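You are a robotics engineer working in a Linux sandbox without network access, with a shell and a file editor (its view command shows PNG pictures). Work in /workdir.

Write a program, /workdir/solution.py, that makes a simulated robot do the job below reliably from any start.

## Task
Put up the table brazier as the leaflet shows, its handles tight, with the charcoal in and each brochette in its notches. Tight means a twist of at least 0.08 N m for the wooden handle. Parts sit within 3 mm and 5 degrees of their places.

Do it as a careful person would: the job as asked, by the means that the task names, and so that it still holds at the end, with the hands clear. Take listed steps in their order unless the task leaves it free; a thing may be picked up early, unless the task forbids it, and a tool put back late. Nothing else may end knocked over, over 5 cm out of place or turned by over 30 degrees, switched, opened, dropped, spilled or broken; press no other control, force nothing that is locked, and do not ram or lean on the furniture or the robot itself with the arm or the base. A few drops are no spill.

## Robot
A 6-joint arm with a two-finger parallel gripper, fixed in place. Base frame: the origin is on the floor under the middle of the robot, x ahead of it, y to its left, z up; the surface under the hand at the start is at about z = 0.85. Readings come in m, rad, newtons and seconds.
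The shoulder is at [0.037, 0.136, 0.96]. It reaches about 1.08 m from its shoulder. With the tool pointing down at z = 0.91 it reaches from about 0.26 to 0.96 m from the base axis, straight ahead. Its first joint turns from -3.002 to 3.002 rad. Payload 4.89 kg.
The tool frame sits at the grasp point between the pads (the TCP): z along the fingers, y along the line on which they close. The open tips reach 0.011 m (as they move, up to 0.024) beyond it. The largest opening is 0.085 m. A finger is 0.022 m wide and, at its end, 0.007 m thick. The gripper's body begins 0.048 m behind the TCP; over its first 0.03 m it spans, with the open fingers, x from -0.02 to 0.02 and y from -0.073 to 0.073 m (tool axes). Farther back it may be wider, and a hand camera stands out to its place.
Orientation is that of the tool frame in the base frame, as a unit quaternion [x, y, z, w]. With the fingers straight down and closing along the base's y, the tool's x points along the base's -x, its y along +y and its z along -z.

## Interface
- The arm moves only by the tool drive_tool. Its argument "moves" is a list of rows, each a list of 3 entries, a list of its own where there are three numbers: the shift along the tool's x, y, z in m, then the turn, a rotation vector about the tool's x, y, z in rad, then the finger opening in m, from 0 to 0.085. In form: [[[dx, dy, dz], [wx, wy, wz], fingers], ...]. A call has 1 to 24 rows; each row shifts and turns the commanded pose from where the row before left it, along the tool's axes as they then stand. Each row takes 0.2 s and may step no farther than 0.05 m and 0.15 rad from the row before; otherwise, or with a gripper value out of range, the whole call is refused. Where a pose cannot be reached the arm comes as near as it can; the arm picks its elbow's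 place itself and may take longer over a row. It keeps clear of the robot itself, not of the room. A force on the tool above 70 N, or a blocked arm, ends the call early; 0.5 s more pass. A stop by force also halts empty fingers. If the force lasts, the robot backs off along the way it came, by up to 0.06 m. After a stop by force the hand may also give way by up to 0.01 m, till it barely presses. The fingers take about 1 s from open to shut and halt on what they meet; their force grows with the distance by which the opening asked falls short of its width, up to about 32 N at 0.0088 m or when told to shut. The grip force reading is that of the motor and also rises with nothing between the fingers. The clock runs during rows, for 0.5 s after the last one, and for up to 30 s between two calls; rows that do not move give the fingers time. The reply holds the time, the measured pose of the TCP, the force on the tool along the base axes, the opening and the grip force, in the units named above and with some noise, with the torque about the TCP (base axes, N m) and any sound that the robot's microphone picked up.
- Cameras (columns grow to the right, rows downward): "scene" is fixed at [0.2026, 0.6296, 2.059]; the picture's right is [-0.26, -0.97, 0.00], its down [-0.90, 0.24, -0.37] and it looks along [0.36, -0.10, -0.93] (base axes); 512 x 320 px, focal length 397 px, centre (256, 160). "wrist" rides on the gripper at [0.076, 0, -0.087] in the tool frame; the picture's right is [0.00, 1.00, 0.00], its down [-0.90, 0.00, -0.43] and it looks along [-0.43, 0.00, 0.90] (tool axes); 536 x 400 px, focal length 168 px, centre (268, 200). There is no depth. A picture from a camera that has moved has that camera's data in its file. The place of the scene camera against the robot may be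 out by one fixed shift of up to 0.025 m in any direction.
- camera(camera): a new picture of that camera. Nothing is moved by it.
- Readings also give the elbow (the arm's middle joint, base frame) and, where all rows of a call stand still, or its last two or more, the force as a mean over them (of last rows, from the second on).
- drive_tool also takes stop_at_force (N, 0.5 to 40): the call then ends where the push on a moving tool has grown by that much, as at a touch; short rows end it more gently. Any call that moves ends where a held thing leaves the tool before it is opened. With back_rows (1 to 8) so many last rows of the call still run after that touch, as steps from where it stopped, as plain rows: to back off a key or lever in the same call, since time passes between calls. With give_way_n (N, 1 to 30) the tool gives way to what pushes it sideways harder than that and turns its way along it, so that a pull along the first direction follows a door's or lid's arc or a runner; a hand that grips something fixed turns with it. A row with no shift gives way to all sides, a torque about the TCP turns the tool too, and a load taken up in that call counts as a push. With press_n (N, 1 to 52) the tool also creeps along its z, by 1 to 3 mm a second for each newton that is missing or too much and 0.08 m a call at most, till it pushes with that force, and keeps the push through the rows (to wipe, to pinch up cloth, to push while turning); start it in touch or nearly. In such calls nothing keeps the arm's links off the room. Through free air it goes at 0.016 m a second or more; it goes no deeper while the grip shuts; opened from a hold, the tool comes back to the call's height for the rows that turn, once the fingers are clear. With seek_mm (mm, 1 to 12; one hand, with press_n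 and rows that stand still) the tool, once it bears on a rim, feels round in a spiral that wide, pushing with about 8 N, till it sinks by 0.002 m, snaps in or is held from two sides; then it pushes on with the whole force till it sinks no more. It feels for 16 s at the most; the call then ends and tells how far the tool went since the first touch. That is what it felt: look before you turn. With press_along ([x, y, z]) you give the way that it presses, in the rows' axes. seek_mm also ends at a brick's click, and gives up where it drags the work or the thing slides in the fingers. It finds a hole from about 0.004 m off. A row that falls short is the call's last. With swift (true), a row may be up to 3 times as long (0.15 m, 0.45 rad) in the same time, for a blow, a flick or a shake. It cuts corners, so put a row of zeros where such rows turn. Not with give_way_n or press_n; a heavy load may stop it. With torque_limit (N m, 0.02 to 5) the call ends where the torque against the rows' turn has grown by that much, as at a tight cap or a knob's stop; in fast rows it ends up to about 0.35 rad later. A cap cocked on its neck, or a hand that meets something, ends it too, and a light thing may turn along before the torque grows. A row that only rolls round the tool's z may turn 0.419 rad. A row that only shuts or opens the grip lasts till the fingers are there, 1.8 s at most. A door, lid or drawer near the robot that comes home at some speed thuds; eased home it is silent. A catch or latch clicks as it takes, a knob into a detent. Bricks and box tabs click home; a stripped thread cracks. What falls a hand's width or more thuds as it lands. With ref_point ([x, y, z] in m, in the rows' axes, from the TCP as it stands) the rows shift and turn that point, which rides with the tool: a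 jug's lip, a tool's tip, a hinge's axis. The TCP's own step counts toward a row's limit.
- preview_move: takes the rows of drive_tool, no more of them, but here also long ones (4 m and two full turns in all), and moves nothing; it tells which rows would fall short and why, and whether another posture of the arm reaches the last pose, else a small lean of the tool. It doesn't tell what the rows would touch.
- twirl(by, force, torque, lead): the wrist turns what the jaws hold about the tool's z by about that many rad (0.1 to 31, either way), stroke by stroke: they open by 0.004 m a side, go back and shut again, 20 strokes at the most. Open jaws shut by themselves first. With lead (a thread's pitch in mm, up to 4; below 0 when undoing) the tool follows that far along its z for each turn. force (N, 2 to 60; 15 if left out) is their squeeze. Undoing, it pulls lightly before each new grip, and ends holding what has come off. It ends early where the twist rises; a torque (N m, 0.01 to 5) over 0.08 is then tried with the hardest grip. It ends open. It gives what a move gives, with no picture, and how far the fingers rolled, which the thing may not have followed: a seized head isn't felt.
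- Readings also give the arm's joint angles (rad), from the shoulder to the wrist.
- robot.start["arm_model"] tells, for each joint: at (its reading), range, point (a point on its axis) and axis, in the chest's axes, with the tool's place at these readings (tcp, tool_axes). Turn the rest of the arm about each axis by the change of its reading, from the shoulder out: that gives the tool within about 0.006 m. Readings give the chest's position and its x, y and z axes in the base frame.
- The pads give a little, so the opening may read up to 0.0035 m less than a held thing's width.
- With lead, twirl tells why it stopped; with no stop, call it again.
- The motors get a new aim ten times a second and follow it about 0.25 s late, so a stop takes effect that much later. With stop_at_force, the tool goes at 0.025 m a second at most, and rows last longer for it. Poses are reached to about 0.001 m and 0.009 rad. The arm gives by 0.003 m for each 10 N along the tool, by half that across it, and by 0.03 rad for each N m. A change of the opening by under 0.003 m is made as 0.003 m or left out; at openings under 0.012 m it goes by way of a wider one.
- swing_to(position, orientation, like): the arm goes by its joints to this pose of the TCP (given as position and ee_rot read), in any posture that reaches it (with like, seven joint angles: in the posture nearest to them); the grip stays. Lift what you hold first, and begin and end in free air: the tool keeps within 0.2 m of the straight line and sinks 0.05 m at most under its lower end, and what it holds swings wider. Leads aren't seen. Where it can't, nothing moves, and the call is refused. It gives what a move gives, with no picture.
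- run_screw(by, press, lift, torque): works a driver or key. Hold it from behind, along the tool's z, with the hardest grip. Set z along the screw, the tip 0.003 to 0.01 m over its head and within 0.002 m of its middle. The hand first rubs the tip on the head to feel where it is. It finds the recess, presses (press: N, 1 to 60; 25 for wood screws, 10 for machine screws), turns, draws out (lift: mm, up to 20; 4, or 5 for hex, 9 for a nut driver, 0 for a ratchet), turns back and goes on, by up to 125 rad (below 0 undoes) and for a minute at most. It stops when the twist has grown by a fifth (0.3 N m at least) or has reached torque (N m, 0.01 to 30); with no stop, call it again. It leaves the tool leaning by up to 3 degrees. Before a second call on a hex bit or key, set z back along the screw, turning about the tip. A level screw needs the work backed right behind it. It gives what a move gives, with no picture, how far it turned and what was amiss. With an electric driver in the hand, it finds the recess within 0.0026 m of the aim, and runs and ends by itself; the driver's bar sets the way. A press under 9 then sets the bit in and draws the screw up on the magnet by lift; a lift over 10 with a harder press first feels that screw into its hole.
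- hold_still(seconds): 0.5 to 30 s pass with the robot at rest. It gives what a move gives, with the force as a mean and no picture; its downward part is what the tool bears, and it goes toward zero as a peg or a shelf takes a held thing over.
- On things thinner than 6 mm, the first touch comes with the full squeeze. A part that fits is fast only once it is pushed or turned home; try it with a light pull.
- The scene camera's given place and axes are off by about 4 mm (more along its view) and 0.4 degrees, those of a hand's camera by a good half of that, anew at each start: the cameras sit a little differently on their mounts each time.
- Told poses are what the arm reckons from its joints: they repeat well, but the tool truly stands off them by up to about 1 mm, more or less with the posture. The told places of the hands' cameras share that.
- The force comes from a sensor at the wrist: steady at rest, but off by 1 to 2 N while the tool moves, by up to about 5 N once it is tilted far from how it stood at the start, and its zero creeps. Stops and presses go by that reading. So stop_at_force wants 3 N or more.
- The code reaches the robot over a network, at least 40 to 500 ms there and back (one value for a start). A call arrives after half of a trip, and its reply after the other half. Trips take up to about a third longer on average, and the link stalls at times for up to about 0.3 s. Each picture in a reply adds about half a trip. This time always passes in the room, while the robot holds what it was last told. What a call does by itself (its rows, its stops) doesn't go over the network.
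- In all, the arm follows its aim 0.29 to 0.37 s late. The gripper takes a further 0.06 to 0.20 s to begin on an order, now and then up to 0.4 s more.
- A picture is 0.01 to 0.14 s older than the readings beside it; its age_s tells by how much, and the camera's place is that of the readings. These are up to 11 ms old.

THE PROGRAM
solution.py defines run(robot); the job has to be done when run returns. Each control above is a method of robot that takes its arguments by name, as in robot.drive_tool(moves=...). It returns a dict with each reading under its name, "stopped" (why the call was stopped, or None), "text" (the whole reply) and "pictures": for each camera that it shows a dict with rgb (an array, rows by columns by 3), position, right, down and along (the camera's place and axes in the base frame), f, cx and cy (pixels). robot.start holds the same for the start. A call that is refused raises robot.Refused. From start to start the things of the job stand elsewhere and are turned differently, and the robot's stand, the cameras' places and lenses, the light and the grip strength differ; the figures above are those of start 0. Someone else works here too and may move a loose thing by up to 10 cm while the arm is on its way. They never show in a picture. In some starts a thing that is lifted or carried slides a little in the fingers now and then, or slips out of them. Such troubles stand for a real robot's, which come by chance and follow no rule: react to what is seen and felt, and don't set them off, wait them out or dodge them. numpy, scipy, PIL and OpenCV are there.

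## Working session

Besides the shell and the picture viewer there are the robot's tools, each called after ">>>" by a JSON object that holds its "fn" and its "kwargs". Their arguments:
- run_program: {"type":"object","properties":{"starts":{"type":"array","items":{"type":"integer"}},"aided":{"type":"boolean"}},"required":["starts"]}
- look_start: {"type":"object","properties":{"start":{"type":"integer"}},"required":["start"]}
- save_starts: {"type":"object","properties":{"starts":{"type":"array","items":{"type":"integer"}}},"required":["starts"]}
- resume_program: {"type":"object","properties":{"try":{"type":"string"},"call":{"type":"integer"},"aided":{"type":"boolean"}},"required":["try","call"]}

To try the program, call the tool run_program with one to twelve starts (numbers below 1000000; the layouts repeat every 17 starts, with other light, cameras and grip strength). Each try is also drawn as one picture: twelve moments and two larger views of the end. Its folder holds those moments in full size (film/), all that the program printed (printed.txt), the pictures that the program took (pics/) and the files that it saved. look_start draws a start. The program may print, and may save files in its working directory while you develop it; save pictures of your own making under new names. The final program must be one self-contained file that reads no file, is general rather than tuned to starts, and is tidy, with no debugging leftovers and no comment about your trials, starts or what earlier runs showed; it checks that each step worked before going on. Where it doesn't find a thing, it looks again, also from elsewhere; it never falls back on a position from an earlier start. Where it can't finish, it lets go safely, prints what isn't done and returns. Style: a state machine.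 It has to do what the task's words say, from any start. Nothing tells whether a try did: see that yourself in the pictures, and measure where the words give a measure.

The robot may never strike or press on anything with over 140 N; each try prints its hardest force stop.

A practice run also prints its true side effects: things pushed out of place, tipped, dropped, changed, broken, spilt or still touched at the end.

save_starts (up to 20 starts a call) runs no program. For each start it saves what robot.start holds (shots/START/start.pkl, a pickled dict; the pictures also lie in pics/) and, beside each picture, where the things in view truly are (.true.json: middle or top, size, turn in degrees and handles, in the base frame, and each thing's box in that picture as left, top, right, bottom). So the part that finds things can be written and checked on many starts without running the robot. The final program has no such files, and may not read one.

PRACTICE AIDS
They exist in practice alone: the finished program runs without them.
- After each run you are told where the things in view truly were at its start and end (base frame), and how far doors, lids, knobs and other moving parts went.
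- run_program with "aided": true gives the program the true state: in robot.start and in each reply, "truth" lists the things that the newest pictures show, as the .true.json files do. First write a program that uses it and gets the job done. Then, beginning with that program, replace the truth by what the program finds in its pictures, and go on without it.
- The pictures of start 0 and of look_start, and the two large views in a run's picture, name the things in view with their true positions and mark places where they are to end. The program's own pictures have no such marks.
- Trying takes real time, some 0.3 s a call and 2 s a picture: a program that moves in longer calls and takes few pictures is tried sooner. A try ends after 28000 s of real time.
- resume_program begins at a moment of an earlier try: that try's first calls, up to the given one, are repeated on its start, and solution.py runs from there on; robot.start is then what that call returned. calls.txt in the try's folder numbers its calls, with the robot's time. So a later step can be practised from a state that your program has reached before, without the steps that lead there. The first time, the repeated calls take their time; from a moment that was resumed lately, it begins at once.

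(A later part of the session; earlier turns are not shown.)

>>> {"fn": "run_program", "kwargs": {"starts": [1,5,6,10,11,13,14,15,0,7,8,12], "aided": true}}

```text
start 1: the program ran to its end; ended at 833 s after 331 calls; force stops 0; side effects: none; picture: runs/018_start1/film.png
truly, at the start (base frame, m): brazier frame middle [0.642, 0.365, 0.898], turned -90.0 degrees; ash pan middle [0.585, 0.86, 0.868], turned 36.0 degrees; fire grate middle [0.592, 0.673, 0.873], turned 19.0 degrees; charcoal briquette middle [0.775, 0.417, 0.866], turned 170.0 degrees; charcoal briquette middle [0.477, 0.468, 0.86], turned -135.0 degrees; charcoal briquette middle [0.483, 0.294, 0.86], turned -95.0 degrees; charcoal briquette middle [0.551, 0.381, 0.872], turned 127.0 degrees; charcoal briquette middle [0.542, 0.275, 0.872], turned -90.0 degrees; charcoal briquette middle [0.507, 0.212, 0.865], turned -77.0 degrees; end plate middle [0.574, 0.572, 0.892], turned 0.0 degrees; notched side middle [0.743, 0.485, 0.892], turned -90.0 degrees; end plate middle [0.574, 0.156, 0.892], turned 0.0 degrees; notched side middle [0.743, 0.245, 0.892], turned -90.0 degrees; kefta brochette middle [0.665, 0.113, 0.878], turned -90.0 degrees; chicken brochette middle [0.665, 0.035, 0.878], turned -90.0 degrees; pepper brochette middle [0.666, -0.043, 0.878], turned -90.0 degrees
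truly, at the end (base frame, m): brazier frame middle [0.642, 0.365, 0.898], turned -90.0 degrees; ash pan middle [0.642, 0.363, 0.9], turned 90.0 degrees; fire grate middle [0.642, 0.365, 0.919], turned 90.0 degrees; charcoal briquette middle [0.776, 0.417, 0.866], turned 170.0 degrees; charcoal briquette middle [0.665, 0.434, 0.922], turned -147.0 degrees; charcoal briquette middle [0.618, 0.297, 0.922], turned -96.0 degrees; charcoal briquette middle [0.666, 0.365, 0.922], turned 112.0 degrees; charcoal briquette middle [0.666, 0.296, 0.922], turned -87.0 degrees; charcoal briquette middle [0.618, 0.366, 0.922], turned -76.0 degrees; end plate middle [0.574, 0.572, 0.892], turned 0.0 degrees; notched side middle [0.743, 0.485, 0.892], turned -90.0 degrees; end plate middle [0.574, 0.156, 0.892], turned 0.0 degrees; notched side middle [0.743, 0.245, 0.892], turned -90.0 degrees; kefta brochette middle [0.665, 0.113, 0.878], turned -90.0 degrees; chicken brochette middle [0.665, 0.035, 0.878], turned -90.0 degrees; pepper brochette middle [0.666, -0.043, 0.878], turned -90.0 degrees
198 step 6 EXAMINE there is no view of the briquette
228 step 7 EXAMINE there is no view of the briquette
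228 step 7 EXAMINE there is no view of the briquette
228 step 7 EXAMINE there is no view of the briquette
268 step 7 EXAMINE there is no view of the briquette
268 step 7 EXAMINE there is no view of the briquette
268 step 7 EXAMINE there is no view of the briquette
309 step 7 EXAMINE there is no view of the briquette
309 step 7 EXAMINE there is no view of the briquette
309 step 7 EXAMINE there is no view of the briquette
330 step 7 EXAMINE there is no view of the briquette
330 step 7 EXAMINE there is no view of the briquette
330 step 7 EXAMINE there is no view of the briquette
not done: briquette, end plate, end plate, notched side, notched side, handle, handle, kefta brochette, chicken brochette, pepper brochette, pepper brochette, chicken brochette, kefta brochette
end 331 undone [7, 8, 9, 10, 11, 12, 13, 14, 15, 16, 17, 18, 19] t 1850

start 5: the program ran to its end; ended at 1792 s after 787 calls; force stops 0; side effects: none; picture: runs/018_start5/film.png
truly, at the start (base frame, m): brazier frame middle [0.692, 0.315, 0.898], turned -90.0 degrees; ash pan middle [0.675, 0.816, 0.867], turned 26.0 degrees; fire grate middle [0.692, 0.615, 0.873], turned 0.0 degrees; charcoal briquette middle [0.588, 0.481, 0.872], turned 72.0 degrees; charcoal briquette middle [0.592, 0.405, 0.872], turned -90.0 degrees; charcoal briquette middle [0.514, 0.305, 0.86], turned 84.0 degrees; charcoal briquette middle [0.513, 0.172, 0.86], turned -46.0 degrees; charcoal briquette middle [0.551, 0.181, 0.864], turned -88.0 degrees; charcoal briquette middle [0.604, 0.335, 0.872], turned -18.0 degrees; end plate middle [0.624, 0.522, 0.892], turned 0.0 degrees; notched side middle [0.793, 0.435, 0.892], turned -90.0 degrees; end plate middle [0.624, 0.106, 0.892], turned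 0.0 degrees; notched side middle [0.793, 0.195, 0.892], turned -90.0 degrees; kefta brochette middle [0.715, 0.063, 0.878], turned -90.0 degrees; chicken brochette middle [0.716, -0.015, 0.878], turned -90.0 degrees; pepper brochette middle [0.716, -0.093, 0.878], turned -90.0 degrees
truly, at the end (base frame, m): brazier frame middle [0.692, 0.315, 0.898], turned -90.0 degrees; ash pan middle [0.692, 0.315, 0.9], turned 90.0 degrees; fire grate middle [0.691, 0.315, 0.919], turned 90.0 degrees; charcoal briquette middle [0.716, 0.383, 0.922], turned -2.0 degrees; charcoal briquette middle [0.716, 0.315, 0.922], turned -117.0 degrees; charcoal briquette middle [0.717, 0.248, 0.922], turned -6.0 degrees; end plate middle [0.692, 0.431, 0.922], turned 0.0 degrees; notched side middle [0.673, 0.315, 0.935], turned -90.0 degrees; end plate middle [0.691, 0.201, 0.922], turned 0.0 degrees; notched side middle [0.743, 0.316, 0.922], turned -90.0 degrees; kefta brochette middle [0.715, 0.063, 0.878], turned -90.0 degrees; chicken brochette middle [0.716, -0.015, 0.878], turned -90.0 degrees; pepper brochette middle [0.716, -0.093, 0.878], turned -90.0 degrees; pepper brochette middle [0.716, -0.132, 0.878], turned -90.0 degrees; chicken brochette middle [0.716, -0.054, 0.878], turned -90.0 degrees; kefta brochette middle [0.715, 0.024, 0.878], turned -90.0 degrees
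80 step 0 CHECK the ash pan is off its place by 2.3 mm and 0.8 degrees
421 step 11 CHECK the notched side is off its place by 1.0 mm and 6.2 degrees
454 step 11 SET the notched side does not go into its place
468 step 11 EXAMINE the notched side is not where it was
516 step 11 CHOOSE one notched side is missing
559 step 11 CHOOSE one notched side is missing
580 step 11 CHOOSE one notched side is missing
619 step 11 CHOOSE one notched side is missing
662 step 11 CHOOSE one notched side is missing
683 step 11 CHOOSE one notched side is missing
722 step 11 CHOOSE one notched side is missing
765 step 11 CHOOSE one notched side is missing
786 step 11 CHOOSE one notched side is missing
not done: notched side, handle, handle, kefta brochette, chicken brochette, pepper brochette, pepper brochette, chicken brochette, kefta brochette
end 787 undone [11, 12, 13, 14, 15, 16, 17, 18, 19] t 3554

start 6: the program ran to its end; ended at 1233 s after 454 calls; force stops 0; side effects: none; picture: runs/018_start6/film.png
truly, at the start (base frame, m): brazier frame middle [0.592, 0.315, 0.898], turned -90.0 degrees; ash pan middle [0.58, 0.783, 0.87], turned 115.0 degrees; fire grate middle [0.525, 0.598, 0.873], turned 171.0 degrees; charcoal briquette middle [0.739, 0.583, 0.864], turned 84.0 degrees; charcoal briquette middle [0.413, 0.42, 0.86], turned 172.0 degrees; charcoal briquette middle [0.488, 0.255, 0.872], turned 18.0 degrees; charcoal briquette middle [0.41, 0.168, 0.86], turned -147.0 degrees; charcoal briquette middle [0.409, 0.343, 0.86], turned -105.0 degrees; charcoal briquette middle [0.436, 0.24, 0.86], turned 102.0 degrees; end plate middle [0.524, 0.522, 0.892], turned 0.0 degrees; notched side middle [0.693, 0.435, 0.892], turned -90.0 degrees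; end plate middle [0.524, 0.106, 0.892], turned 0.0 degrees; notched side middle [0.693, 0.195, 0.892], turned -90.0 degrees; kefta brochette middle [0.615, 0.063, 0.878], turned -90.0 degrees; chicken brochette middle [0.616, -0.015, 0.878], turned -90.0 degrees; pepper brochette middle [0.616, -0.093, 0.878], turned -90.0 degrees
truly, at the end (base frame, m): brazier frame middle [0.592, 0.315, 0.898], turned -90.0 degrees; ash pan middle [0.591, 0.315, 0.9], turned 90.0 degrees; fire grate middle [0.592, 0.315, 0.919], turned -90.0 degrees; charcoal briquette middle [0.739, 0.583, 0.864], turned 84.0 degrees; charcoal briquette middle [0.616, 0.382, 0.922], turned 160.0 degrees; charcoal briquette middle [0.616, 0.247, 0.922], turned 15.0 degrees; charcoal briquette middle [0.568, 0.246, 0.922], turned -144.0 degrees; charcoal briquette middle [0.569, 0.315, 0.922], turned -132.0 degrees; charcoal briquette middle [0.616, 0.314, 0.922], turned 82.0 degrees; end plate middle [0.524, 0.522, 0.892], turned 0.0 degrees; notched side middle [0.693, 0.435, 0.892], turned -90.0 degrees; end plate middle [0.524, 0.106, 0.892], turned 0.0 degrees; notched side middle [0.693, 0.195, 0.892], turned -90.0 degrees; kefta brochette middle [0.615, 0.063, 0.878], turned -90.0 degrees; chicken brochette middle [0.616, -0.015, 0.878], turned -90.0 degrees; pepper brochette middle [0.616, -0.093, 0.878], turned -90.0 degrees
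232 step 7 PICK the arm did not get through (stopped in row 15: the force on the tool changed by as much as was asked; the com
240 step 7 PICK the arm did not get through (stopped in row 15: the force on the tool changed by as much as was asked; the com
251 step 7 PICK the arm did not get through (stopped in row 15: the force on the tool changed by as much as was asked; the com
301 step 7 PICK the arm did not get through (stopped in row 14: the force on the tool changed by as much as was asked; the com
310 step 7 PICK the arm did not get through (stopped in row 15: the force on the tool changed by as much as was asked; the com
320 step 7 PICK the arm did not get through (stopped in row 15: the force on the tool changed by as much as was asked; the com
373 step 7 PICK the arm did not get through (stopped in row 14: the force on the tool changed by as much as was asked; the com
385 step 7 PICK the arm did not get through (stopped in row 15: the force on the tool changed by as much as was asked; the com
396 step 7 PICK the arm did not get through (stopped in row 15: the force on the tool changed by as much as was asked; the com
431 step 7 PICK the arm did not get through (stopped in row 15: the force on the tool changed by as much as was asked; the com
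440 step 7 PICK the arm did not get through (stopped in row 14: the force on the tool changed by as much as was asked; the com
452 step 7 PICK the arm did not get through (stopped in row 14: the force on the tool changed by as much as was asked; the com
not done: briquette, end plate, end plate, notched side, notched side, handle, handle, kefta brochette, chicken brochette, pepper brochette, pepper brochette, chicken brochette, kefta brochette
end 454 undone [7, 8, 9, 10, 11, 12, 13, 14, 15, 16, 17, 18, 19] t 2490

start 10: the program ran to its end; ended at 1952 s after 759 calls; force stops 0; side effects: none; picture: runs/018_start10/film.png
truly, at the start (base frame, m): brazier frame middle [0.692, 0.365, 0.898], turned -90.0 degrees; ash pan middle [0.697, 0.864, 0.868], turned 98.0 degrees; fire grate middle [0.652, 0.667, 0.873], turned -3.0 degrees; charcoal briquette middle [0.559, 0.522, 0.866], turned -48.0 degrees; charcoal briquette middle [0.592, 0.455, 0.872], turned -90.0 degrees; charcoal briquette middle [0.544, 0.21, 0.864], turned -86.0 degrees; charcoal briquette middle [0.516, 0.309, 0.86], turned -158.0 degrees; charcoal briquette middle [0.495, 0.213, 0.86], turned -64.0 degrees; charcoal briquette middle [0.542, 0.372, 0.86], turned -81.0 degrees; end plate middle [0.624, 0.572, 0.892], turned 0.0 degrees; notched side middle [0.793, 0.485, 0.892], turned -90.0 degrees; end plate middle [0.624, 0.156, 0.892], turned 0.0 degrees; notched side middle [0.793, 0.245, 0.892], turned -90.0 degrees; kefta brochette middle [0.715, 0.113, 0.878], turned -90.0 degrees; chicken brochette middle [0.715, 0.035, 0.878], turned -90.0 degrees; pepper brochette middle [0.716, -0.043, 0.878], turned -90.0 degrees
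truly, at the end (base frame, m): brazier frame middle [0.692, 0.365, 0.898], turned -90.0 degrees; ash pan middle [0.692, 0.365, 0.9], turned 90.0 degrees; fire grate middle [0.691, 0.366, 0.919], turned 90.0 degrees; charcoal briquette middle [0.668, 0.366, 0.922], turned -43.0 degrees; charcoal briquette middle [0.715, 0.366, 0.922], turned -117.0 degrees; charcoal briquette middle [0.668, 0.433, 0.922], turned 6.0 degrees; charcoal briquette middle [0.715, 0.434, 0.922], turned -143.0 degrees; charcoal briquette middle [0.668, 0.298, 0.922], turned -65.0 degrees; charcoal briquette middle [0.716, 0.297, 0.922], turned -77.0 degrees; end plate middle [0.691, 0.481, 0.922], turned 0.0 degrees; notched side middle [0.641, 0.365, 0.922], turned -90.0 degrees; end plate middle [0.692, 0.25, 0.922], turned 0.0 degrees; notched side middle [0.742, 0.365, 0.922], turned -90.0 degrees; kefta brochette middle [0.67, 0.28, 0.947], turned -90.0 degrees; chicken brochette middle [0.671, 0.314, 0.947], turned -90.0 degrees; pepper brochette middle [0.671, 0.348, 0.947], turned -90.0 degrees
356 step 10 CARRY the arm did not get through (stopped in row 1: the held thing left the tool; the commanded pose is now the mea
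405 step 11 PICK the arm did not get through (stopped in row 7: the held thing left the tool; the commanded pose is now the mea
451 step 11 CHECK the notched side is off its place by 2.0 mm and 0.1 degrees
the brazier is put up
end 759 undone [] t 4032

start 11: the program ran to its end; ended at 2377 s after 815 calls; force stops 0; side effects: none; picture: runs/018_start11/film.png
truly, at the start (base frame, m): brazier frame middle [0.592, 0.315, 0.898], turned -90.0 degrees; ash pan middle [0.592, 0.73, 0.87], turned 0.0 degrees; fire grate middle [0.592, 0.615, 0.873], turned 0.0 degrees; charcoal briquette middle [0.448, 0.488, 0.864], turned -95.0 degrees; charcoal briquette middle [0.437, 0.403, 0.86], turned 7.0 degrees; charcoal briquette middle [0.492, 0.345, 0.872], turned -90.0 degrees; charcoal briquette middle [0.477, 0.296, 0.872], turned -171.0 degrees; charcoal briquette middle [0.409, 0.26, 0.86], turned -61.0 degrees; charcoal briquette middle [0.409, 0.173, 0.86], turned -29.0 degrees; end plate middle [0.524, 0.522, 0.892], turned 0.0 degrees; notched side middle [0.693, 0.435, 0.892], turned -90.0 degrees; end plate middle [0.524, 0.106, 0.892], turned 0.0 degrees; notched side middle [0.693, 0.195, 0.892], turned -90.0 degrees; kefta brochette middle [0.615, 0.063, 0.878], turned -90.0 degrees; chicken brochette middle [0.615, -0.015, 0.878], turned -90.0 degrees; pepper brochette middle [0.615, -0.093, 0.878], turned -90.0 degrees
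truly, at the end (base frame, m): brazier frame middle [0.592, 0.315, 0.898], turned -90.0 degrees; ash pan middle [0.592, 0.315, 0.9], turned 90.0 degrees; fire grate middle [0.593, 0.315, 0.919], turned 90.0 degrees; charcoal briquette middle [0.568, 0.383, 0.922], turned -16.0 degrees; charcoal briquette middle [0.616, 0.383, 0.922], turned 16.0 degrees; charcoal briquette middle [0.616, 0.315, 0.922], turned -109.0 degrees; charcoal briquette middle [0.616, 0.246, 0.922], turned 174.0 degrees; charcoal briquette middle [0.569, 0.247, 0.922], turned -65.0 degrees; charcoal briquette middle [0.569, 0.315, 0.922], turned -39.0 degrees; end plate middle [0.591, 0.43, 0.922], turned 0.0 degrees; notched side middle [0.542, 0.315, 0.922], turned -90.0 degrees; end plate middle [0.592, 0.199, 0.922], turned 0.0 degrees; notched side middle [0.642, 0.315, 0.922], turned -90.0 degrees; kefta brochette middle [0.571, 0.23, 0.947], turned -90.0 degrees; chicken brochette middle [0.57, 0.263, 0.947], turned -90.0 degrees; pepper brochette middle [0.571, 0.297, 0.947], turned -90.0 degrees
161 step 4 CARRY the arm did not get through (stopped in row 11: the held thing left the tool; the commanded pose is now the me
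264 step 7 CARRY the arm did not get through (stopped in row 8: the held thing left the tool; the commanded pose is now the mea
413 step 10 CHECK the notched side is off its place by 2.6 mm and 0.1 degrees
481 step 12 CARRY the arm did not get through (stopped in row 12: the held thing left the tool; the commanded pose is now the me
650 step 15 CHECK the chicken brochette is off its place by 1.9 mm and 0.1 degrees
772 step 19 CARRY the arm did not get through (stopped in row 6: the held thing left the tool; the commanded pose is now the mea
the brazier is put up
end 815 undone [] t 4364

start 13: the program ran to its end; ended at 1858 s after 728 calls; force stops 0; side effects: none; picture: runs/018_start13/film.png
truly, at the start (base frame, m): brazier frame middle [0.742, 0.365, 0.898], turned -90.0 degrees; ash pan middle [0.703, 0.84, 0.869], turned -39.0 degrees; fire grate middle [0.742, 0.665, 0.873], turned 0.0 degrees; charcoal briquette middle [0.642, 0.515, 0.872], turned -90.0 degrees; charcoal briquette middle [0.567, 0.446, 0.86], turned 108.0 degrees; charcoal briquette middle [0.544, 0.375, 0.86], turned 159.0 degrees; charcoal briquette middle [0.553, 0.3, 0.86], turned 108.0 degrees; charcoal briquette middle [0.598, 0.38, 0.86], turned 36.0 degrees; charcoal briquette middle [0.629, 0.28, 0.872], turned 24.0 degrees; end plate middle [0.674, 0.572, 0.892], turned 0.0 degrees; notched side middle [0.843, 0.485, 0.892], turned -90.0 degrees; end plate middle [0.674, 0.156, 0.892], turned 0.0 degrees; notched side middle [0.843, 0.245, 0.892], turned -90.0 degrees; kefta brochette middle [0.765, 0.113, 0.878], turned -90.0 degrees; chicken brochette middle [0.765, 0.035, 0.878], turned -90.0 degrees; pepper brochette middle [0.766, -0.043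, 0.878], turned -90.0 degrees
truly, at the end (base frame, m): brazier frame middle [0.742, 0.365, 0.898], turned -90.0 degrees; ash pan middle [0.741, 0.365, 0.9], turned -90.0 degrees; fire grate middle [0.743, 0.364, 0.919], turned 90.0 degrees; charcoal briquette middle [0.767, 0.433, 0.922], turned -165.0 degrees; charcoal briquette middle [0.72, 0.365, 0.922], turned 76.0 degrees; charcoal briquette middle [0.72, 0.433, 0.922], turned 178.0 degrees; charcoal briquette middle [0.719, 0.296, 0.922], turned 108.0 degrees; charcoal briquette middle [0.767, 0.364, 0.922], turned 31.0 degrees; charcoal briquette middle [0.766, 0.296, 0.922], turned -9.0 degrees; end plate middle [0.742, 0.48, 0.922], turned 0.0 degrees; notched side middle [0.792, 0.366, 0.922], turned -90.0 degrees; end plate middle [0.742, 0.25, 0.922], turned 0.0 degrees; notched side middle [0.692, 0.366, 0.922], turned -90.0 degrees; kefta brochette middle [0.72, 0.282, 0.947], turned -90.0 degrees; chicken brochette middle [0.721, 0.313, 0.947], turned -90.0 degrees; pepper brochette middle [0.721, 0.347, 0.947], turned -90.0 degrees
118 step 2 EXAMINE the briquette is not where it was
276 step 7 CARRY the arm did not get through (stopped in row 7: the held thing left the tool; the commanded pose is now the mea
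499 step 13 CARRY the arm did not get through (stopped in row 9: the held thing left the tool; the commanded pose is now the mea
the brazier is put up
end 728 undone [] t 3688

start 14: the program ran to its end; ended at 1917 s after 694 calls; force stops 0; side effects: none; picture: runs/018_start14/film.png
truly, at the start (base frame, m): brazier frame middle [0.592, 0.315, 0.898], turned -90.0 degrees; ash pan middle [0.592, 0.73, 0.87], turned 0.0 degrees; fire grate middle [0.592, 0.615, 0.873], turned 0.0 degrees; charcoal briquette middle [0.492, 0.465, 0.872], turned -90.0 degrees; charcoal briquette middle [0.399, 0.422, 0.86], turned -154.0 degrees; charcoal briquette middle [0.44, 0.324, 0.86], turned -163.0 degrees; charcoal briquette middle [0.397, 0.267, 0.86], turned 138.0 degrees; charcoal briquette middle [0.507, 0.299, 0.872], turned -100.0 degrees; charcoal briquette middle [0.489, 0.206, 0.872], turned -163.0 degrees; end plate middle [0.524, 0.522, 0.892], turned 0.0 degrees; notched side middle [0.693, 0.435, 0.892], turned -90.0 degrees; end plate middle [0.524, 0.106, 0.892], turned 0.0 degrees; notched side middle [0.693, 0.195, 0.892], turned -90.0 degrees; kefta brochette middle [0.615, 0.063, 0.878], turned -90.0 degrees; chicken brochette middle [0.616, -0.015, 0.878], turned -90.0 degrees; pepper brochette middle [0.616, -0.093, 0.878], turned -90.0 degrees
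truly, at the end (base frame, m): brazier frame middle [0.592, 0.315, 0.898], turned -90.0 degrees; ash pan middle [0.593, 0.316, 0.9], turned -90.0 degrees; fire grate middle [0.593, 0.315, 0.919], turned 90.0 degrees; charcoal briquette middle [0.616, 0.383, 0.922], turned -162.0 degrees; charcoal briquette middle [0.569, 0.384, 0.922], turned -167.0 degrees; charcoal briquette middle [0.569, 0.247, 0.922], turned -167.0 degrees; charcoal briquette middle [0.569, 0.316, 0.922], turned 125.0 degrees; charcoal briquette middle [0.617, 0.248, 0.922], turned -88.0 degrees; charcoal briquette middle [0.616, 0.316, 0.922], turned -170.0 degrees; end plate middle [0.593, 0.431, 0.922], turned 0.0 degrees; notched side middle [0.542, 0.314, 0.922], turned -90.0 degrees; end plate middle [0.592, 0.2, 0.922], turned 0.0 degrees; notched side middle [0.642, 0.316, 0.922], turned -90.0 degrees; kefta brochette middle [0.57, 0.231, 0.947], turned -90.0 degrees; chicken brochette middle [0.57, 0.265, 0.947], turned -90.0 degrees; pepper brochette middle [0.57, 0.297, 0.947], turned -90.0 degrees
47 step 0 PICK the ash pan has been moved
51 step 0 EXAMINE the ash pan is not where it was
540 step 15 PICK the chicken brochette is not in the fingers
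the brazier is put up
end 694 undone [] t 3760

start 15: the program ran to its end; ended at 1960 s after 727 calls; force stops 0; side effects: none; picture: runs/018_start15/film.png
truly, at the start (base frame, m): brazier frame middle [0.642, 0.415, 0.898], turned -90.0 degrees; ash pan middle [0.561, 0.888, 0.869], turned 179.0 degrees; fire grate middle [0.642, 0.715, 0.873], turned 0.0 degrees; charcoal briquette middle [0.538, 0.577, 0.872], turned -93.0 degrees; charcoal briquette middle [0.489, 0.462, 0.86], turned -61.0 degrees; charcoal briquette middle [0.478, 0.375, 0.86], turned -35.0 degrees; charcoal briquette middle [0.536, 0.331, 0.872], turned 45.0 degrees; charcoal briquette middle [0.456, 0.269, 0.86], turned 28.0 degrees; charcoal briquette middle [0.542, 0.265, 0.872], turned -90.0 degrees; end plate middle [0.574, 0.622, 0.892], turned 0.0 degrees; notched side middle [0.743, 0.535, 0.892], turned -90.0 degrees; end plate middle [0.574, 0.206, 0.892], turned 0.0 degrees; notched side middle [0.743, 0.295, 0.892], turned -90.0 degrees; kefta brochette middle [0.665, 0.163, 0.878], turned -90.0 degrees; chicken brochette middle [0.665, 0.085, 0.878], turned -90.0 degrees; pepper brochette middle [0.665, 0.007, 0.878], turned -90.0 degrees
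truly, at the end (base frame, m): brazier frame middle [0.642, 0.415, 0.898], turned -90.0 degrees; ash pan middle [0.642, 0.415, 0.9], turned 90.0 degrees; fire grate middle [0.642, 0.416, 0.919], turned 90.0 degrees; charcoal briquette middle [0.666, 0.483, 0.922], turned -153.0 degrees; charcoal briquette middle [0.666, 0.415, 0.922], turned -71.0 degrees; charcoal briquette middle [0.618, 0.416, 0.922], turned -65.0 degrees; charcoal briquette middle [0.665, 0.347, 0.922], turned 42.0 degrees; charcoal briquette middle [0.619, 0.484, 0.922], turned 46.0 degrees; charcoal briquette middle [0.619, 0.348, 0.922], turned -132.0 degrees; end plate middle [0.642, 0.531, 0.922], turned 0.0 degrees; notched side middle [0.693, 0.415, 0.922], turned -90.0 degrees; end plate middle [0.642, 0.3, 0.922], turned 0.0 degrees; notched side middle [0.592, 0.416, 0.922], turned -90.0 degrees; kefta brochette middle [0.621, 0.33, 0.947], turned -90.0 degrees; chicken brochette middle [0.62, 0.364, 0.947], turned -90.0 degrees; pepper brochette middle [0.62, 0.397, 0.947], turned -90.0 degrees
119 step 1 CHECK the grate is off its place by 1.6 mm and 0.2 degrees
424 step 11 CHECK the notched side is off its place by 1.9 mm and 0.1 degrees
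the brazier is put up
end 727 undone [] t 4010

start 0: the program ran to its end; ended at 1839 s after 731 calls; force stops 0; side effects: none; picture: runs/018_start0/film.png
truly, at the start (base frame, m): brazier frame middle [0.642, 0.365, 0.898], turned -90.0 degrees; ash pan middle [0.581, 0.821, 0.87], turned -162.0 degrees; fire grate middle [0.642, 0.665, 0.873], turned 0.0 degrees; charcoal briquette middle [0.528, 0.518, 0.872], turned 165.0 degrees; charcoal briquette middle [0.504, 0.455, 0.86], turned -61.0 degrees; charcoal briquette middle [0.462, 0.309, 0.86], turned 17.0 degrees; charcoal briquette middle [0.494, 0.256, 0.86], turned -150.0 degrees; charcoal briquette middle [0.557, 0.348, 0.872], turned 170.0 degrees; charcoal briquette middle [0.447, 0.36, 0.86], turned 160.0 degrees; end plate middle [0.574, 0.572, 0.892], turned 0.0 degrees; notched side middle [0.743, 0.485, 0.892], turned -90.0 degrees; end plate middle [0.574, 0.156, 0.892], turned 0.0 degrees; notched side middle [0.743, 0.245, 0.892], turned -90.0 degrees; kefta brochette middle [0.665, 0.113, 0.878], turned -90.0 degrees; chicken brochette middle [0.665, 0.035, 0.878], turned -90.0 degrees; pepper brochette middle [0.665, -0.043, 0.878], turned -90.0 degrees
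truly, at the end (base frame, m): brazier frame middle [0.642, 0.365, 0.898], turned -90.0 degrees; ash pan middle [0.643, 0.365, 0.9], turned -91.0 degrees; fire grate middle [0.643, 0.365, 0.919], turned 90.0 degrees; charcoal briquette middle [0.666, 0.432, 0.922], turned 104.0 degrees; charcoal briquette middle [0.665, 0.365, 0.922], turned -62.0 degrees; charcoal briquette middle [0.619, 0.365, 0.922], turned -59.0 degrees; charcoal briquette middle [0.619, 0.297, 0.922], turned -134.0 degrees; charcoal briquette middle [0.666, 0.297, 0.922], turned -179.0 degrees; charcoal briquette middle [0.62, 0.433, 0.922], turned 164.0 degrees; end plate middle [0.642, 0.479, 0.922], turned 0.0 degrees; notched side middle [0.592, 0.364, 0.922], turned -90.0 degrees; end plate middle [0.642, 0.251, 0.922], turned -180.0 degrees; notched side middle [0.692, 0.365, 0.922], turned -90.0 degrees; kefta brochette middle [0.62, 0.28, 0.947], turned -90.0 degrees; chicken brochette middle [0.621, 0.314, 0.947], turned -90.0 degrees; pepper brochette middle [0.619, 0.348, 0.947], turned -90.0 degrees
295 step 9 CARRY dropped on purpose
401 step 11 CARRY dropped on purpose
the brazier is put up
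end 731 undone [] t 3713

start 7: the program crashed; ended at 1275 s after 532 calls; force stops 0; side effects: none; picture: runs/018_start7/film.png
truly, at the start (base frame, m): brazier frame middle [0.692, 0.365, 0.898], turned -90.0 degrees; ash pan middle [0.661, 0.836, 0.87], turned 146.0 degrees; fire grate middle [0.692, 0.665, 0.873], turned 0.0 degrees; charcoal briquette middle [0.598, 0.195, 0.872], turned 69.0 degrees; charcoal briquette middle [0.529, 0.449, 0.86], turned -4.0 degrees; charcoal briquette middle [0.557, 0.393, 0.865], turned -123.0 degrees; charcoal briquette middle [0.526, 0.314, 0.86], turned -80.0 degrees; charcoal briquette middle [0.605, 0.336, 0.872], turned 85.0 degrees; charcoal briquette middle [0.545, 0.241, 0.86], turned 56.0 degrees; end plate middle [0.624, 0.572, 0.892], turned 0.0 degrees; notched side middle [0.793, 0.485, 0.892], turned -90.0 degrees; end plate middle [0.624, 0.156, 0.892], turned 0.0 degrees; notched side middle [0.793, 0.245, 0.892], turned -90.0 degrees; kefta brochette middle [0.715, 0.113, 0.878], turned -90.0 degrees; chicken brochette middle [0.715, 0.035, 0.878], turned -90.0 degrees; pepper brochette middle [0.715, -0.043, 0.878], turned -90.0 degrees
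truly, at the end (base frame, m): brazier frame middle [0.692, 0.365, 0.898], turned -90.0 degrees; ash pan middle [0.692, 0.365, 0.9], turned 90.0 degrees; fire grate middle [0.692, 0.365, 0.919], turned 90.0 degrees; charcoal briquette middle [0.669, 0.297, 0.922], turned -6.0 degrees; charcoal briquette middle [0.715, 0.433, 0.922], turned -4.0 degrees; charcoal briquette middle [0.667, 0.433, 0.922], turned -104.0 degrees; charcoal briquette middle [0.716, 0.364, 0.922], turned -106.0 degrees; charcoal briquette middle [0.715, 0.297, 0.922], turned 90.0 degrees; charcoal briquette middle [0.669, 0.365, 0.922], turned 54.0 degrees; end plate middle [0.692, 0.479, 0.922], turned 0.0 degrees; notched side middle [0.793, 0.485, 0.892], turned -90.0 degrees; end plate middle [0.604, 0.324, 0.863], turned -90.0 degrees; notched side middle [0.793, 0.245, 0.892], turned -90.0 degrees; kefta brochette middle [0.716, 0.113, 0.878], turned -90.0 degrees; chicken brochette middle [0.716, 0.035, 0.878], turned -90.0 degrees; pepper brochette middle [0.716, -0.043, 0.878], turned -90.0 degrees
336 step 9 CARRY dropped on purpose
377 step 9 PICK the end plate is not in the fingers
421 step 9 PICK the end plate is not in the fingers
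443 step 9 PICK the end plate is not in the fingers
490 step 9 PICK the end plate is not in the fingers
515 step 9 PICK the end plate is not in the fingers
532 step 9 EXAMINE there is no way to take the end plate
end 532 undone [9, 10, 11, 12, 13, 14, 15, 16, 17, 18, 19] t 2574
Traceback (most recent call last):
  File "solution.py", line 1897, in run
    cur[0]=state; LOG.append(dict(kind='state',call=robot.calls,state=state.name,snap=snap(job)))
                                                                                      ~~~~^^^^^
  File "solution.py", line 1863, in snap
    plan=job.plan and (job.plan.cost,tuple(job.plan.grasp),tuple(job.plan.pick),tuple(job.plan.place),job.plan.final))
                                     ~~~~~^^^^^^^^^^^^^^^^
TypeError: 'NoneType' object is not iterable

start 8: the program ran to its end; ended at 2155 s after 856 calls; force stops 0; side effects: none; picture: runs/018_start8/film.png
truly, at the start (base frame, m): brazier frame middle [0.592, 0.465, 0.898], turned -90.0 degrees; ash pan middle [0.532, 0.911, 0.87], turned -6.0 degrees; fire grate middle [0.514, 0.767, 0.873], turned -179.0 degrees; charcoal briquette middle [0.483, 0.631, 0.872], turned 48.0 degrees; charcoal briquette middle [0.415, 0.581, 0.86], turned 89.0 degrees; charcoal briquette middle [0.411, 0.412, 0.86], turned -130.0 degrees; charcoal briquette middle [0.492, 0.461, 0.872], turned -9.0 degrees; charcoal briquette middle [0.411, 0.357, 0.86], turned 41.0 degrees; charcoal briquette middle [0.496, 0.386, 0.872], turned 104.0 degrees; end plate middle [0.524, 0.672, 0.892], turned 0.0 degrees; notched side middle [0.693, 0.585, 0.892], turned -90.0 degrees; end plate middle [0.524, 0.256, 0.892], turned 0.0 degrees; notched side middle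 [0.693, 0.345, 0.892], turned -90.0 degrees; kefta brochette middle [0.615, 0.213, 0.878], turned -90.0 degrees; chicken brochette middle [0.615, 0.135, 0.878], turned -90.0 degrees; pepper brochette middle [0.615, 0.057, 0.878], turned -90.0 degrees
truly, at the end (base frame, m): brazier frame middle [0.592, 0.465, 0.898], turned -90.0 degrees; ash pan middle [0.592, 0.462, 0.9], turned 90.0 degrees; fire grate middle [0.593, 0.466, 0.919], turned -90.0 degrees; charcoal briquette middle [0.616, 0.534, 0.922], turned 2.0 degrees; charcoal briquette middle [0.569, 0.533, 0.922], turned 71.0 degrees; charcoal briquette middle [0.57, 0.398, 0.922], turned -145.0 degrees; charcoal briquette middle [0.615, 0.466, 0.922], turned -36.0 degrees; charcoal briquette middle [0.569, 0.465, 0.922], turned 14.0 degrees; charcoal briquette middle [0.616, 0.398, 0.922], turned 125.0 degrees; end plate middle [0.592, 0.581, 0.922], turned 0.0 degrees; notched side middle [0.642, 0.465, 0.922], turned -90.0 degrees; end plate middle [0.593, 0.349, 0.922], turned 180.0 degrees; notched side middle [0.542, 0.465, 0.922], turned 90.0 degrees; kefta brochette middle [0.571, 0.38, 0.947], turned -90.0 degrees; chicken brochette middle [0.57, 0.414, 0.947], turned -90.0 degrees; pepper brochette middle [0.57, 0.447, 0.947], turned -90.0 degrees
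53 step 0 CARRY the arm did not get through (stopped in row 10: the held thing left the tool; the commanded pose is now the me
100 step 1 EXAMINE the grate is not where it was
335 step 9 CARRY dropped on purpose
433 step 10 CHECK the notched side is off its place by 2.1 mm and 0.1 degrees
475 step 11 CARRY dropped on purpose
520 step 11 PICK the notched side is not in the fingers
the brazier is put up
end 856 undone [] t 4208

start 12: the program crashed; ended at 1576 s after 648 calls; force stops 0; side effects: none; picture: runs/018_start12/film.png
truly, at the start (base frame, m): brazier frame middle [0.692, 0.365, 0.898], turned -90.0 degrees; ash pan middle [0.666, 0.831, 0.87], turned 12.0 degrees; fire grate middle [0.692, 0.665, 0.873], turned 0.0 degrees; charcoal briquette middle [0.592, 0.515, 0.872], turned -90.0 degrees; charcoal briquette middle [0.543, 0.478, 0.86], turned -41.0 degrees; charcoal briquette middle [0.592, 0.299, 0.872], turned 126.0 degrees; charcoal briquette middle [0.545, 0.36, 0.86], turned -126.0 degrees; charcoal briquette middle [0.507, 0.298, 0.86], turned 110.0 degrees; charcoal briquette middle [0.527, 0.219, 0.86], turned 30.0 degrees; end plate middle [0.624, 0.572, 0.892], turned 0.0 degrees; notched side middle [0.793, 0.485, 0.892], turned -90.0 degrees; end plate middle [0.624, 0.156, 0.892], turned 0.0 degrees; notched side middle [0.793, 0.245, 0.892], turned -90.0 degrees; kefta brochette middle [0.715, 0.113, 0.878], turned -90.0 degrees; chicken brochette middle [0.715, 0.035, 0.878], turned -90.0 degrees; pepper brochette middle [0.716, -0.043, 0.878], turned -90.0 degrees
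truly, at the end (base frame, m): brazier frame middle [0.692, 0.365, 0.898], turned -90.0 degrees; ash pan middle [0.693, 0.363, 0.9], turned 90.0 degrees; fire grate middle [0.692, 0.365, 0.919], turned 90.0 degrees; charcoal briquette middle [0.716, 0.434, 0.922], turned -173.0 degrees; charcoal briquette middle [0.67, 0.365, 0.922], turned -45.0 degrees; charcoal briquette middle [0.717, 0.297, 0.922], turned 141.0 degrees; charcoal briquette middle [0.716, 0.365, 0.922], turned -129.0 degrees; charcoal briquette middle [0.668, 0.433, 0.922], turned 122.0 degrees; charcoal briquette middle [0.669, 0.297, 0.922], turned 42.0 degrees; end plate middle [0.692, 0.481, 0.922], turned 0.0 degrees; notched side middle [0.597, 0.406, 0.863], turned 92.0 degrees; end plate middle [0.692, 0.249, 0.922], turned -180.0 degrees; notched side middle [0.743, 0.365, 0.922], turned -90.0 degrees; kefta brochette middle [0.715, 0.113, 0.878], turned -90.0 degrees; chicken brochette middle [0.715, 0.035, 0.878], turned -90.0 degrees; pepper brochette middle [0.716, -0.043, 0.878], turned -90.0 degrees
109 step 1 CHECK the grate is off its place by 1.9 mm and 0.3 degrees
252 step 6 CARRY the arm did not get through (stopped in row 7: the held thing left the tool; the commanded pose is now the mea
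346 step 8 CHECK the end plate is off its place by 1.9 mm and 7.1 degrees
389 step 9 CARRY dropped on purpose
493 step 11 CARRY dropped on purpose
539 step 11 CARRY the arm did not get through (stopped in row 16: the held thing left the tool; the commanded pose is now the me
564 step 11 CARRY the arm did not get through (stopped in row 10: the held thing left the tool; the commanded pose is now the me
587 step 11 PICK the arm did not get through (stopped in row 7: the held thing left the tool; the commanded pose is now the mea
631 step 11 PICK the arm did not get through (stopped in row 7: the held thing left the tool; the commanded pose is now the mea
648 step 11 EXAMINE there is no way to take the notched side
end 648 undone [11, 12, 13, 14, 15, 16, 17, 18, 19] t 3319
Traceback (most recent call last):
  File "solution.py", line 1897, in run
    cur[0]=state; LOG.append(dict(kind='state',call=robot.calls,state=state.name,snap=snap(job)))
                                                                                      ~~~~^^^^^
  File "solution.py", line 1863, in snap
    plan=job.plan and (job.plan.cost,tuple(job.plan.grasp),tuple(job.plan.pick),tuple(job.plan.place),job.plan.final))
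                                     ~~~~~^^^^^^^^^^^^^^^^
TypeError: 'NoneType' object is not iterable
```

```bash
cd /workdir
grep -v "stop " runs/018_start8/verbose.txt | sed -n 2,16p | cut -c1-140; echo; grep -v "stop " runs/018_start5/verbose.txt | sed -n '2,12p;/step 11/,$p' | cut -c1-140 | head -34; echo;  grep -v "stop " runs/018_start7/verbose.txt | sed -n '/on purpose/,$p' | cut -c1-140 | head -30
```

```text
44 step 0 ash pan [-60.2 446.4   7.7] tilt 0 merit 0.78 plan 7.0 lean 29 final 0 err [ 0.3  0.5 -0.3] t0 t 509
   held 51 [0.1 1.7 0. ] [ 4.5 -0. ] sup 0.58 w 3.6 f 17 err [ 0.6 -1.2  0.3] t5
!! 53 CARRY the arm did not get through (stopped in row 10: the held thing left the tool; the commanded pose is now the measured one)
68 step 0 ash pan [-117.3  358.1    9.3] tilt 1 merit 0.67 plan 3.4 lean 30 final 1 err [ 1.   0.2 -4.7] t9 t 611
   held 76 [-0.4  1.4  0.1] [1.4 0. ] sup 0.52 w 3.2 f 16 err [ 1.4 -1.  -0.1] t2
   held 81 [-0.1  1.1  0. ] [ 1.7 -0. ] sup 0.53 w 3.2 f 17 err [ 1.   0.6 -0.3] t2
   lower 84 h 21.8 drift [ 0.1  0.6 -0. ] off [ 0.2 -0.4]
   held 86 [-4.4  0.7 -2.6] [ 0.7 12.9] sup 0.61 w 3.2 f 17 err [ 1.5  3.5 -0.8] t12
   lower 89 h -0.3 drift [-0.2  0.7  0.1] off [ 1.3 -0.5]
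   check 95 [ 0.1 -1.6 -0.3] 0.2   true [ 0. -2.  0.] 0
!! 100 EXAMINE the grate is not where it was
113 step 1 grate [-89.6 277.   11.1] tilt 0 merit 0.76 plan 0.7 lean 0 final 1 err [-0.3  0.1  0.1] t0 t 841
   held 120 [ 0.   0.3 -0.2] [-0.   0.1] sup 0.81 w 4.0 f 18 err [0.1 0.2 0.5] t0
   held 123 [-0.1 -0.5 -0.1] [0. 0.] sup 0.75 w 4.0 f 18 err [-0.3  0.1  0.1] t0
   lower 128 h 0.3 drift [ 0.2  0.2 -0.2] off [0.4 0.3]

45 step 0 ash pan [-17.9 501.1   4.7] tilt 7 merit 0.78 plan 4.0 lean 27 final 1 err [-0.4  0.1 -0.2] t6 t 521
   held 53 [ 0.1 -0.9 -0.2] [-1.4 -0. ] sup 0.65 w 3.2 f 33 err [0.3 0.1 0.3] t8
   held 57 [ 0.1 -1.2 -0.2] [-1.8 -0. ] sup 0.69 w 3.2 f 34 err [-0.2 -0.3  0.8] t1
   lower 62 h 14.5 drift [ 0.2  0.3 -0.4] off [ 0.  -0.4]
   held 64 [-4.3 -0.8 -1.6] [-1.  11.5] sup 0.77 w 3.2 f 34 err [-0.6  1.  -1.1] t11
   lower 69 h 10.7 drift [ 0.3  0.4 -0.3] off [-1.  0.]
!! 80 CHECK the ash pan is off its place by 2.3 mm and 0.8 degrees
84 step 0 ash pan [ 0.1  2.5 37.9] tilt 0 merit 0.76 plan 0.9 lean 0 final 1 err [ 0.1  0.5 -0.1] t0 t 667
   held 91 [-0.4 -0.1  0.1] [ 0.5 -0. ] sup 0.82 w 2.9 f 34 err [ 0.1 -0.   0.1] t1
   held 93 [-0.1  0.1  0.1] [ 0.6 -0. ] sup 0.82 w 2.9 f 34 err [ 0.3  0.5 -0.1] t0
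   lower 98 h 0.3 drift [ 0.1  0.1 -0.2] off [-0.7  0.1]
395 step 11 notched side [101.1 120.5  29.8] tilt 2 merit 0.84 plan 2.6 lean 1 final 1 err [ 0.3  0.4 -0.2] t2 t 2017
   held 402 [ 0.  -0.4  0. ] [-0.  0.] sup 0.89 w 2.9 f 33 err [-0.2  0.2 -0.5] t2
   held 406 [-0.1  0.2 -0. ] [0. 0.] sup 0.80 w 2.9 f 34 err [-0.2  0.3 -0.4] t0
   lower 411 h -0.1 drift [ 0.  -0.1  0. ] off [0.3 0. ]
!! 421 CHECK the notched side is off its place by 1.0 mm and 6.2 degrees
425 step 11 notched side [-51.3  -0.4  60. ] tilt 6 merit 0.81 plan 2.3 lean 5 final 1 err [-1.3 -0.3  0.1] t2 t 2160
   held 432 [0.  0.2 0. ] [ 0. -0.] sup 0.68 w 2.9 f 34 err [-0.1 -1.2  2.2] t7
   held 434 [-0.  -0.1 -0. ] [0. 0.] sup 0.87 w 2.9 f 33 err [ 0.2 -1.1  2.3] t3
   lower 439 h 37.0 drift [ 0.1  0.2 -0.1] off [ 1.1 -0.2]
   held 441 [ 0.  -0.2 -0. ] [0. 0.] sup 0.88 w 2.9 f 33 err [ 0.2 -1.9  2.4] t4
   lower 447 h 36.5 drift [-0.2  0.1 -0. ] off [0.1 0.5]
   held 449 [-0.  -0.2  0. ] [ 0. -0.] sup 0.82 w 2.9 f 33 err [ 0.1 -1.4  2.4] t4
   lower 453 h 36.8 drift [-0.   0.1 -0. ] off [ 0.2 -0.2]
!! 454 SET the notched side does not go into its place
   held 456 [ 0.   0.2 -0. ] [0. 0.] sup 0.86 w 2.9 f 34 err [-0.3 -2.   2.8] t4
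   held 458 [ 0.  -0.1 -0. ] [0. 0.] sup 0.79 w 2.9 f 33 err [ 0.3 -1.5  2.2] t8
   lower 462 h 41.9 drift [0. 0. 0.] off [-0.5  0. ]
!! 468 EXAMINE the notched side is not where it was
survey 516 [('notched side', 1)] [692.  315.9 892.6] t 2564
!! 516 CHOOSE one notched side is missing
survey 559 [('notched side', 1)] [692.  315.9 892.6] t 2704
!! 559 CHOOSE one notched side is missing
survey 580 [('notched side', 1)] [692.  315.9 892.6] t 2784

!! 336 CARRY dropped on purpose
351 step 9 end plate [-151.1  -64.5   -3.8] tilt 100 merit 0.71 plan 7.0 lean 10 final 0 err [-0.2  0.6 -0.8] t82 t 1787
   held 358 [-0.3  0.1 -0.1] [0. 0.] sup 0.64 w 60.1 f 25 err [-0.6  0.4  1.1] t82
   held 361 [ 0.  -0.2 -0. ] [0. 0.] sup 0.70 w 60.1 f 25 err [-0.4  0.6  0.5] t92
   lower 364 h 1.2 drift [0. 0. 0.] off [ 0.1 -0.2]
370 step 9 end plate [-107.6  279.7    1.6] tilt 90 merit 0.81 plan 5.4 lean 54 final 1 err [-0.4 -0.3  0.6] t90 t 1886
!! 377 PICK the end plate is not in the fingers
392 step 9 end plate [-97.2 280.5   1.4] tilt 90 merit 0.83 plan 7.0 lean 0 final 0 err [-0.1  0.5  0.5] t90 t 1996
   held 399 [-0.1 -0.1 -0.3] [-0. -0.] sup 0.65 w 60.1 f 24 err [-0.5  0.2  0.5] t90
   held 401 [-0.4  0.1 -0.3] [ 0. -0.] sup 0.77 w 60.1 f 24 err [-0.2  0.2  0.2] t90
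   lower 406 h 0.2 drift [0. 0. 0.] off [-0.1  0.5]
412 step 9 end plate [-107.9  280.3    1.6] tilt 90 merit 0.82 plan 5.3 lean 54 final 1 err [0.2 0.4 0.7] t90 t 2077
!! 421 PICK the end plate is not in the fingers
436 step 9 end plate [-97.6 281.    1.4] tilt 90 merit 0.83 plan 6.1 lean 55 final 1 err [0.5 0.1 0.4] t90 t 2178
!! 443 PICK the end plate is not in the fingers
458 step 9 end plate [-87.6 280.6   1.4] tilt 90 merit 0.84 plan 7.3 lean 0 final 0 err [ 0.6 -0.4  0.4] t90 t 2283
   held 467 [ 0.1  0.1 -1.6] [-0.  0.] sup 0.74 w 60.1 f 24 err [ 0.   0.6 -0. ] t90
   held 471 [-0.2 -0.  -0.3] [-0. -0.] sup 0.60 w 60.1 f 24 err [ 0.3 -0.1  0.6] t90
   lower 475 h 0.9 drift [0. 0. 0.] off [ 0.2 -0.6]
481 step 9 end plate [-107.8  -40.6    1.7] tilt 90 merit 0.77 plan 5.5 lean 54 final 1 err [0.2 0.4 0.7] t90 t 2376
!! 490 PICK the end plate is not in the fingers
506 step 9 end plate [-98.8 -40.2   1.7] tilt 90 merit 0.76 plan 6.4 lean 54 final 1 err [ 0.2 -0.2  0.7] t90 t 2479
!! 515 PICK the end plate is not in the fingers
!! 532 EXAMINE there is no way to take the end plate
```

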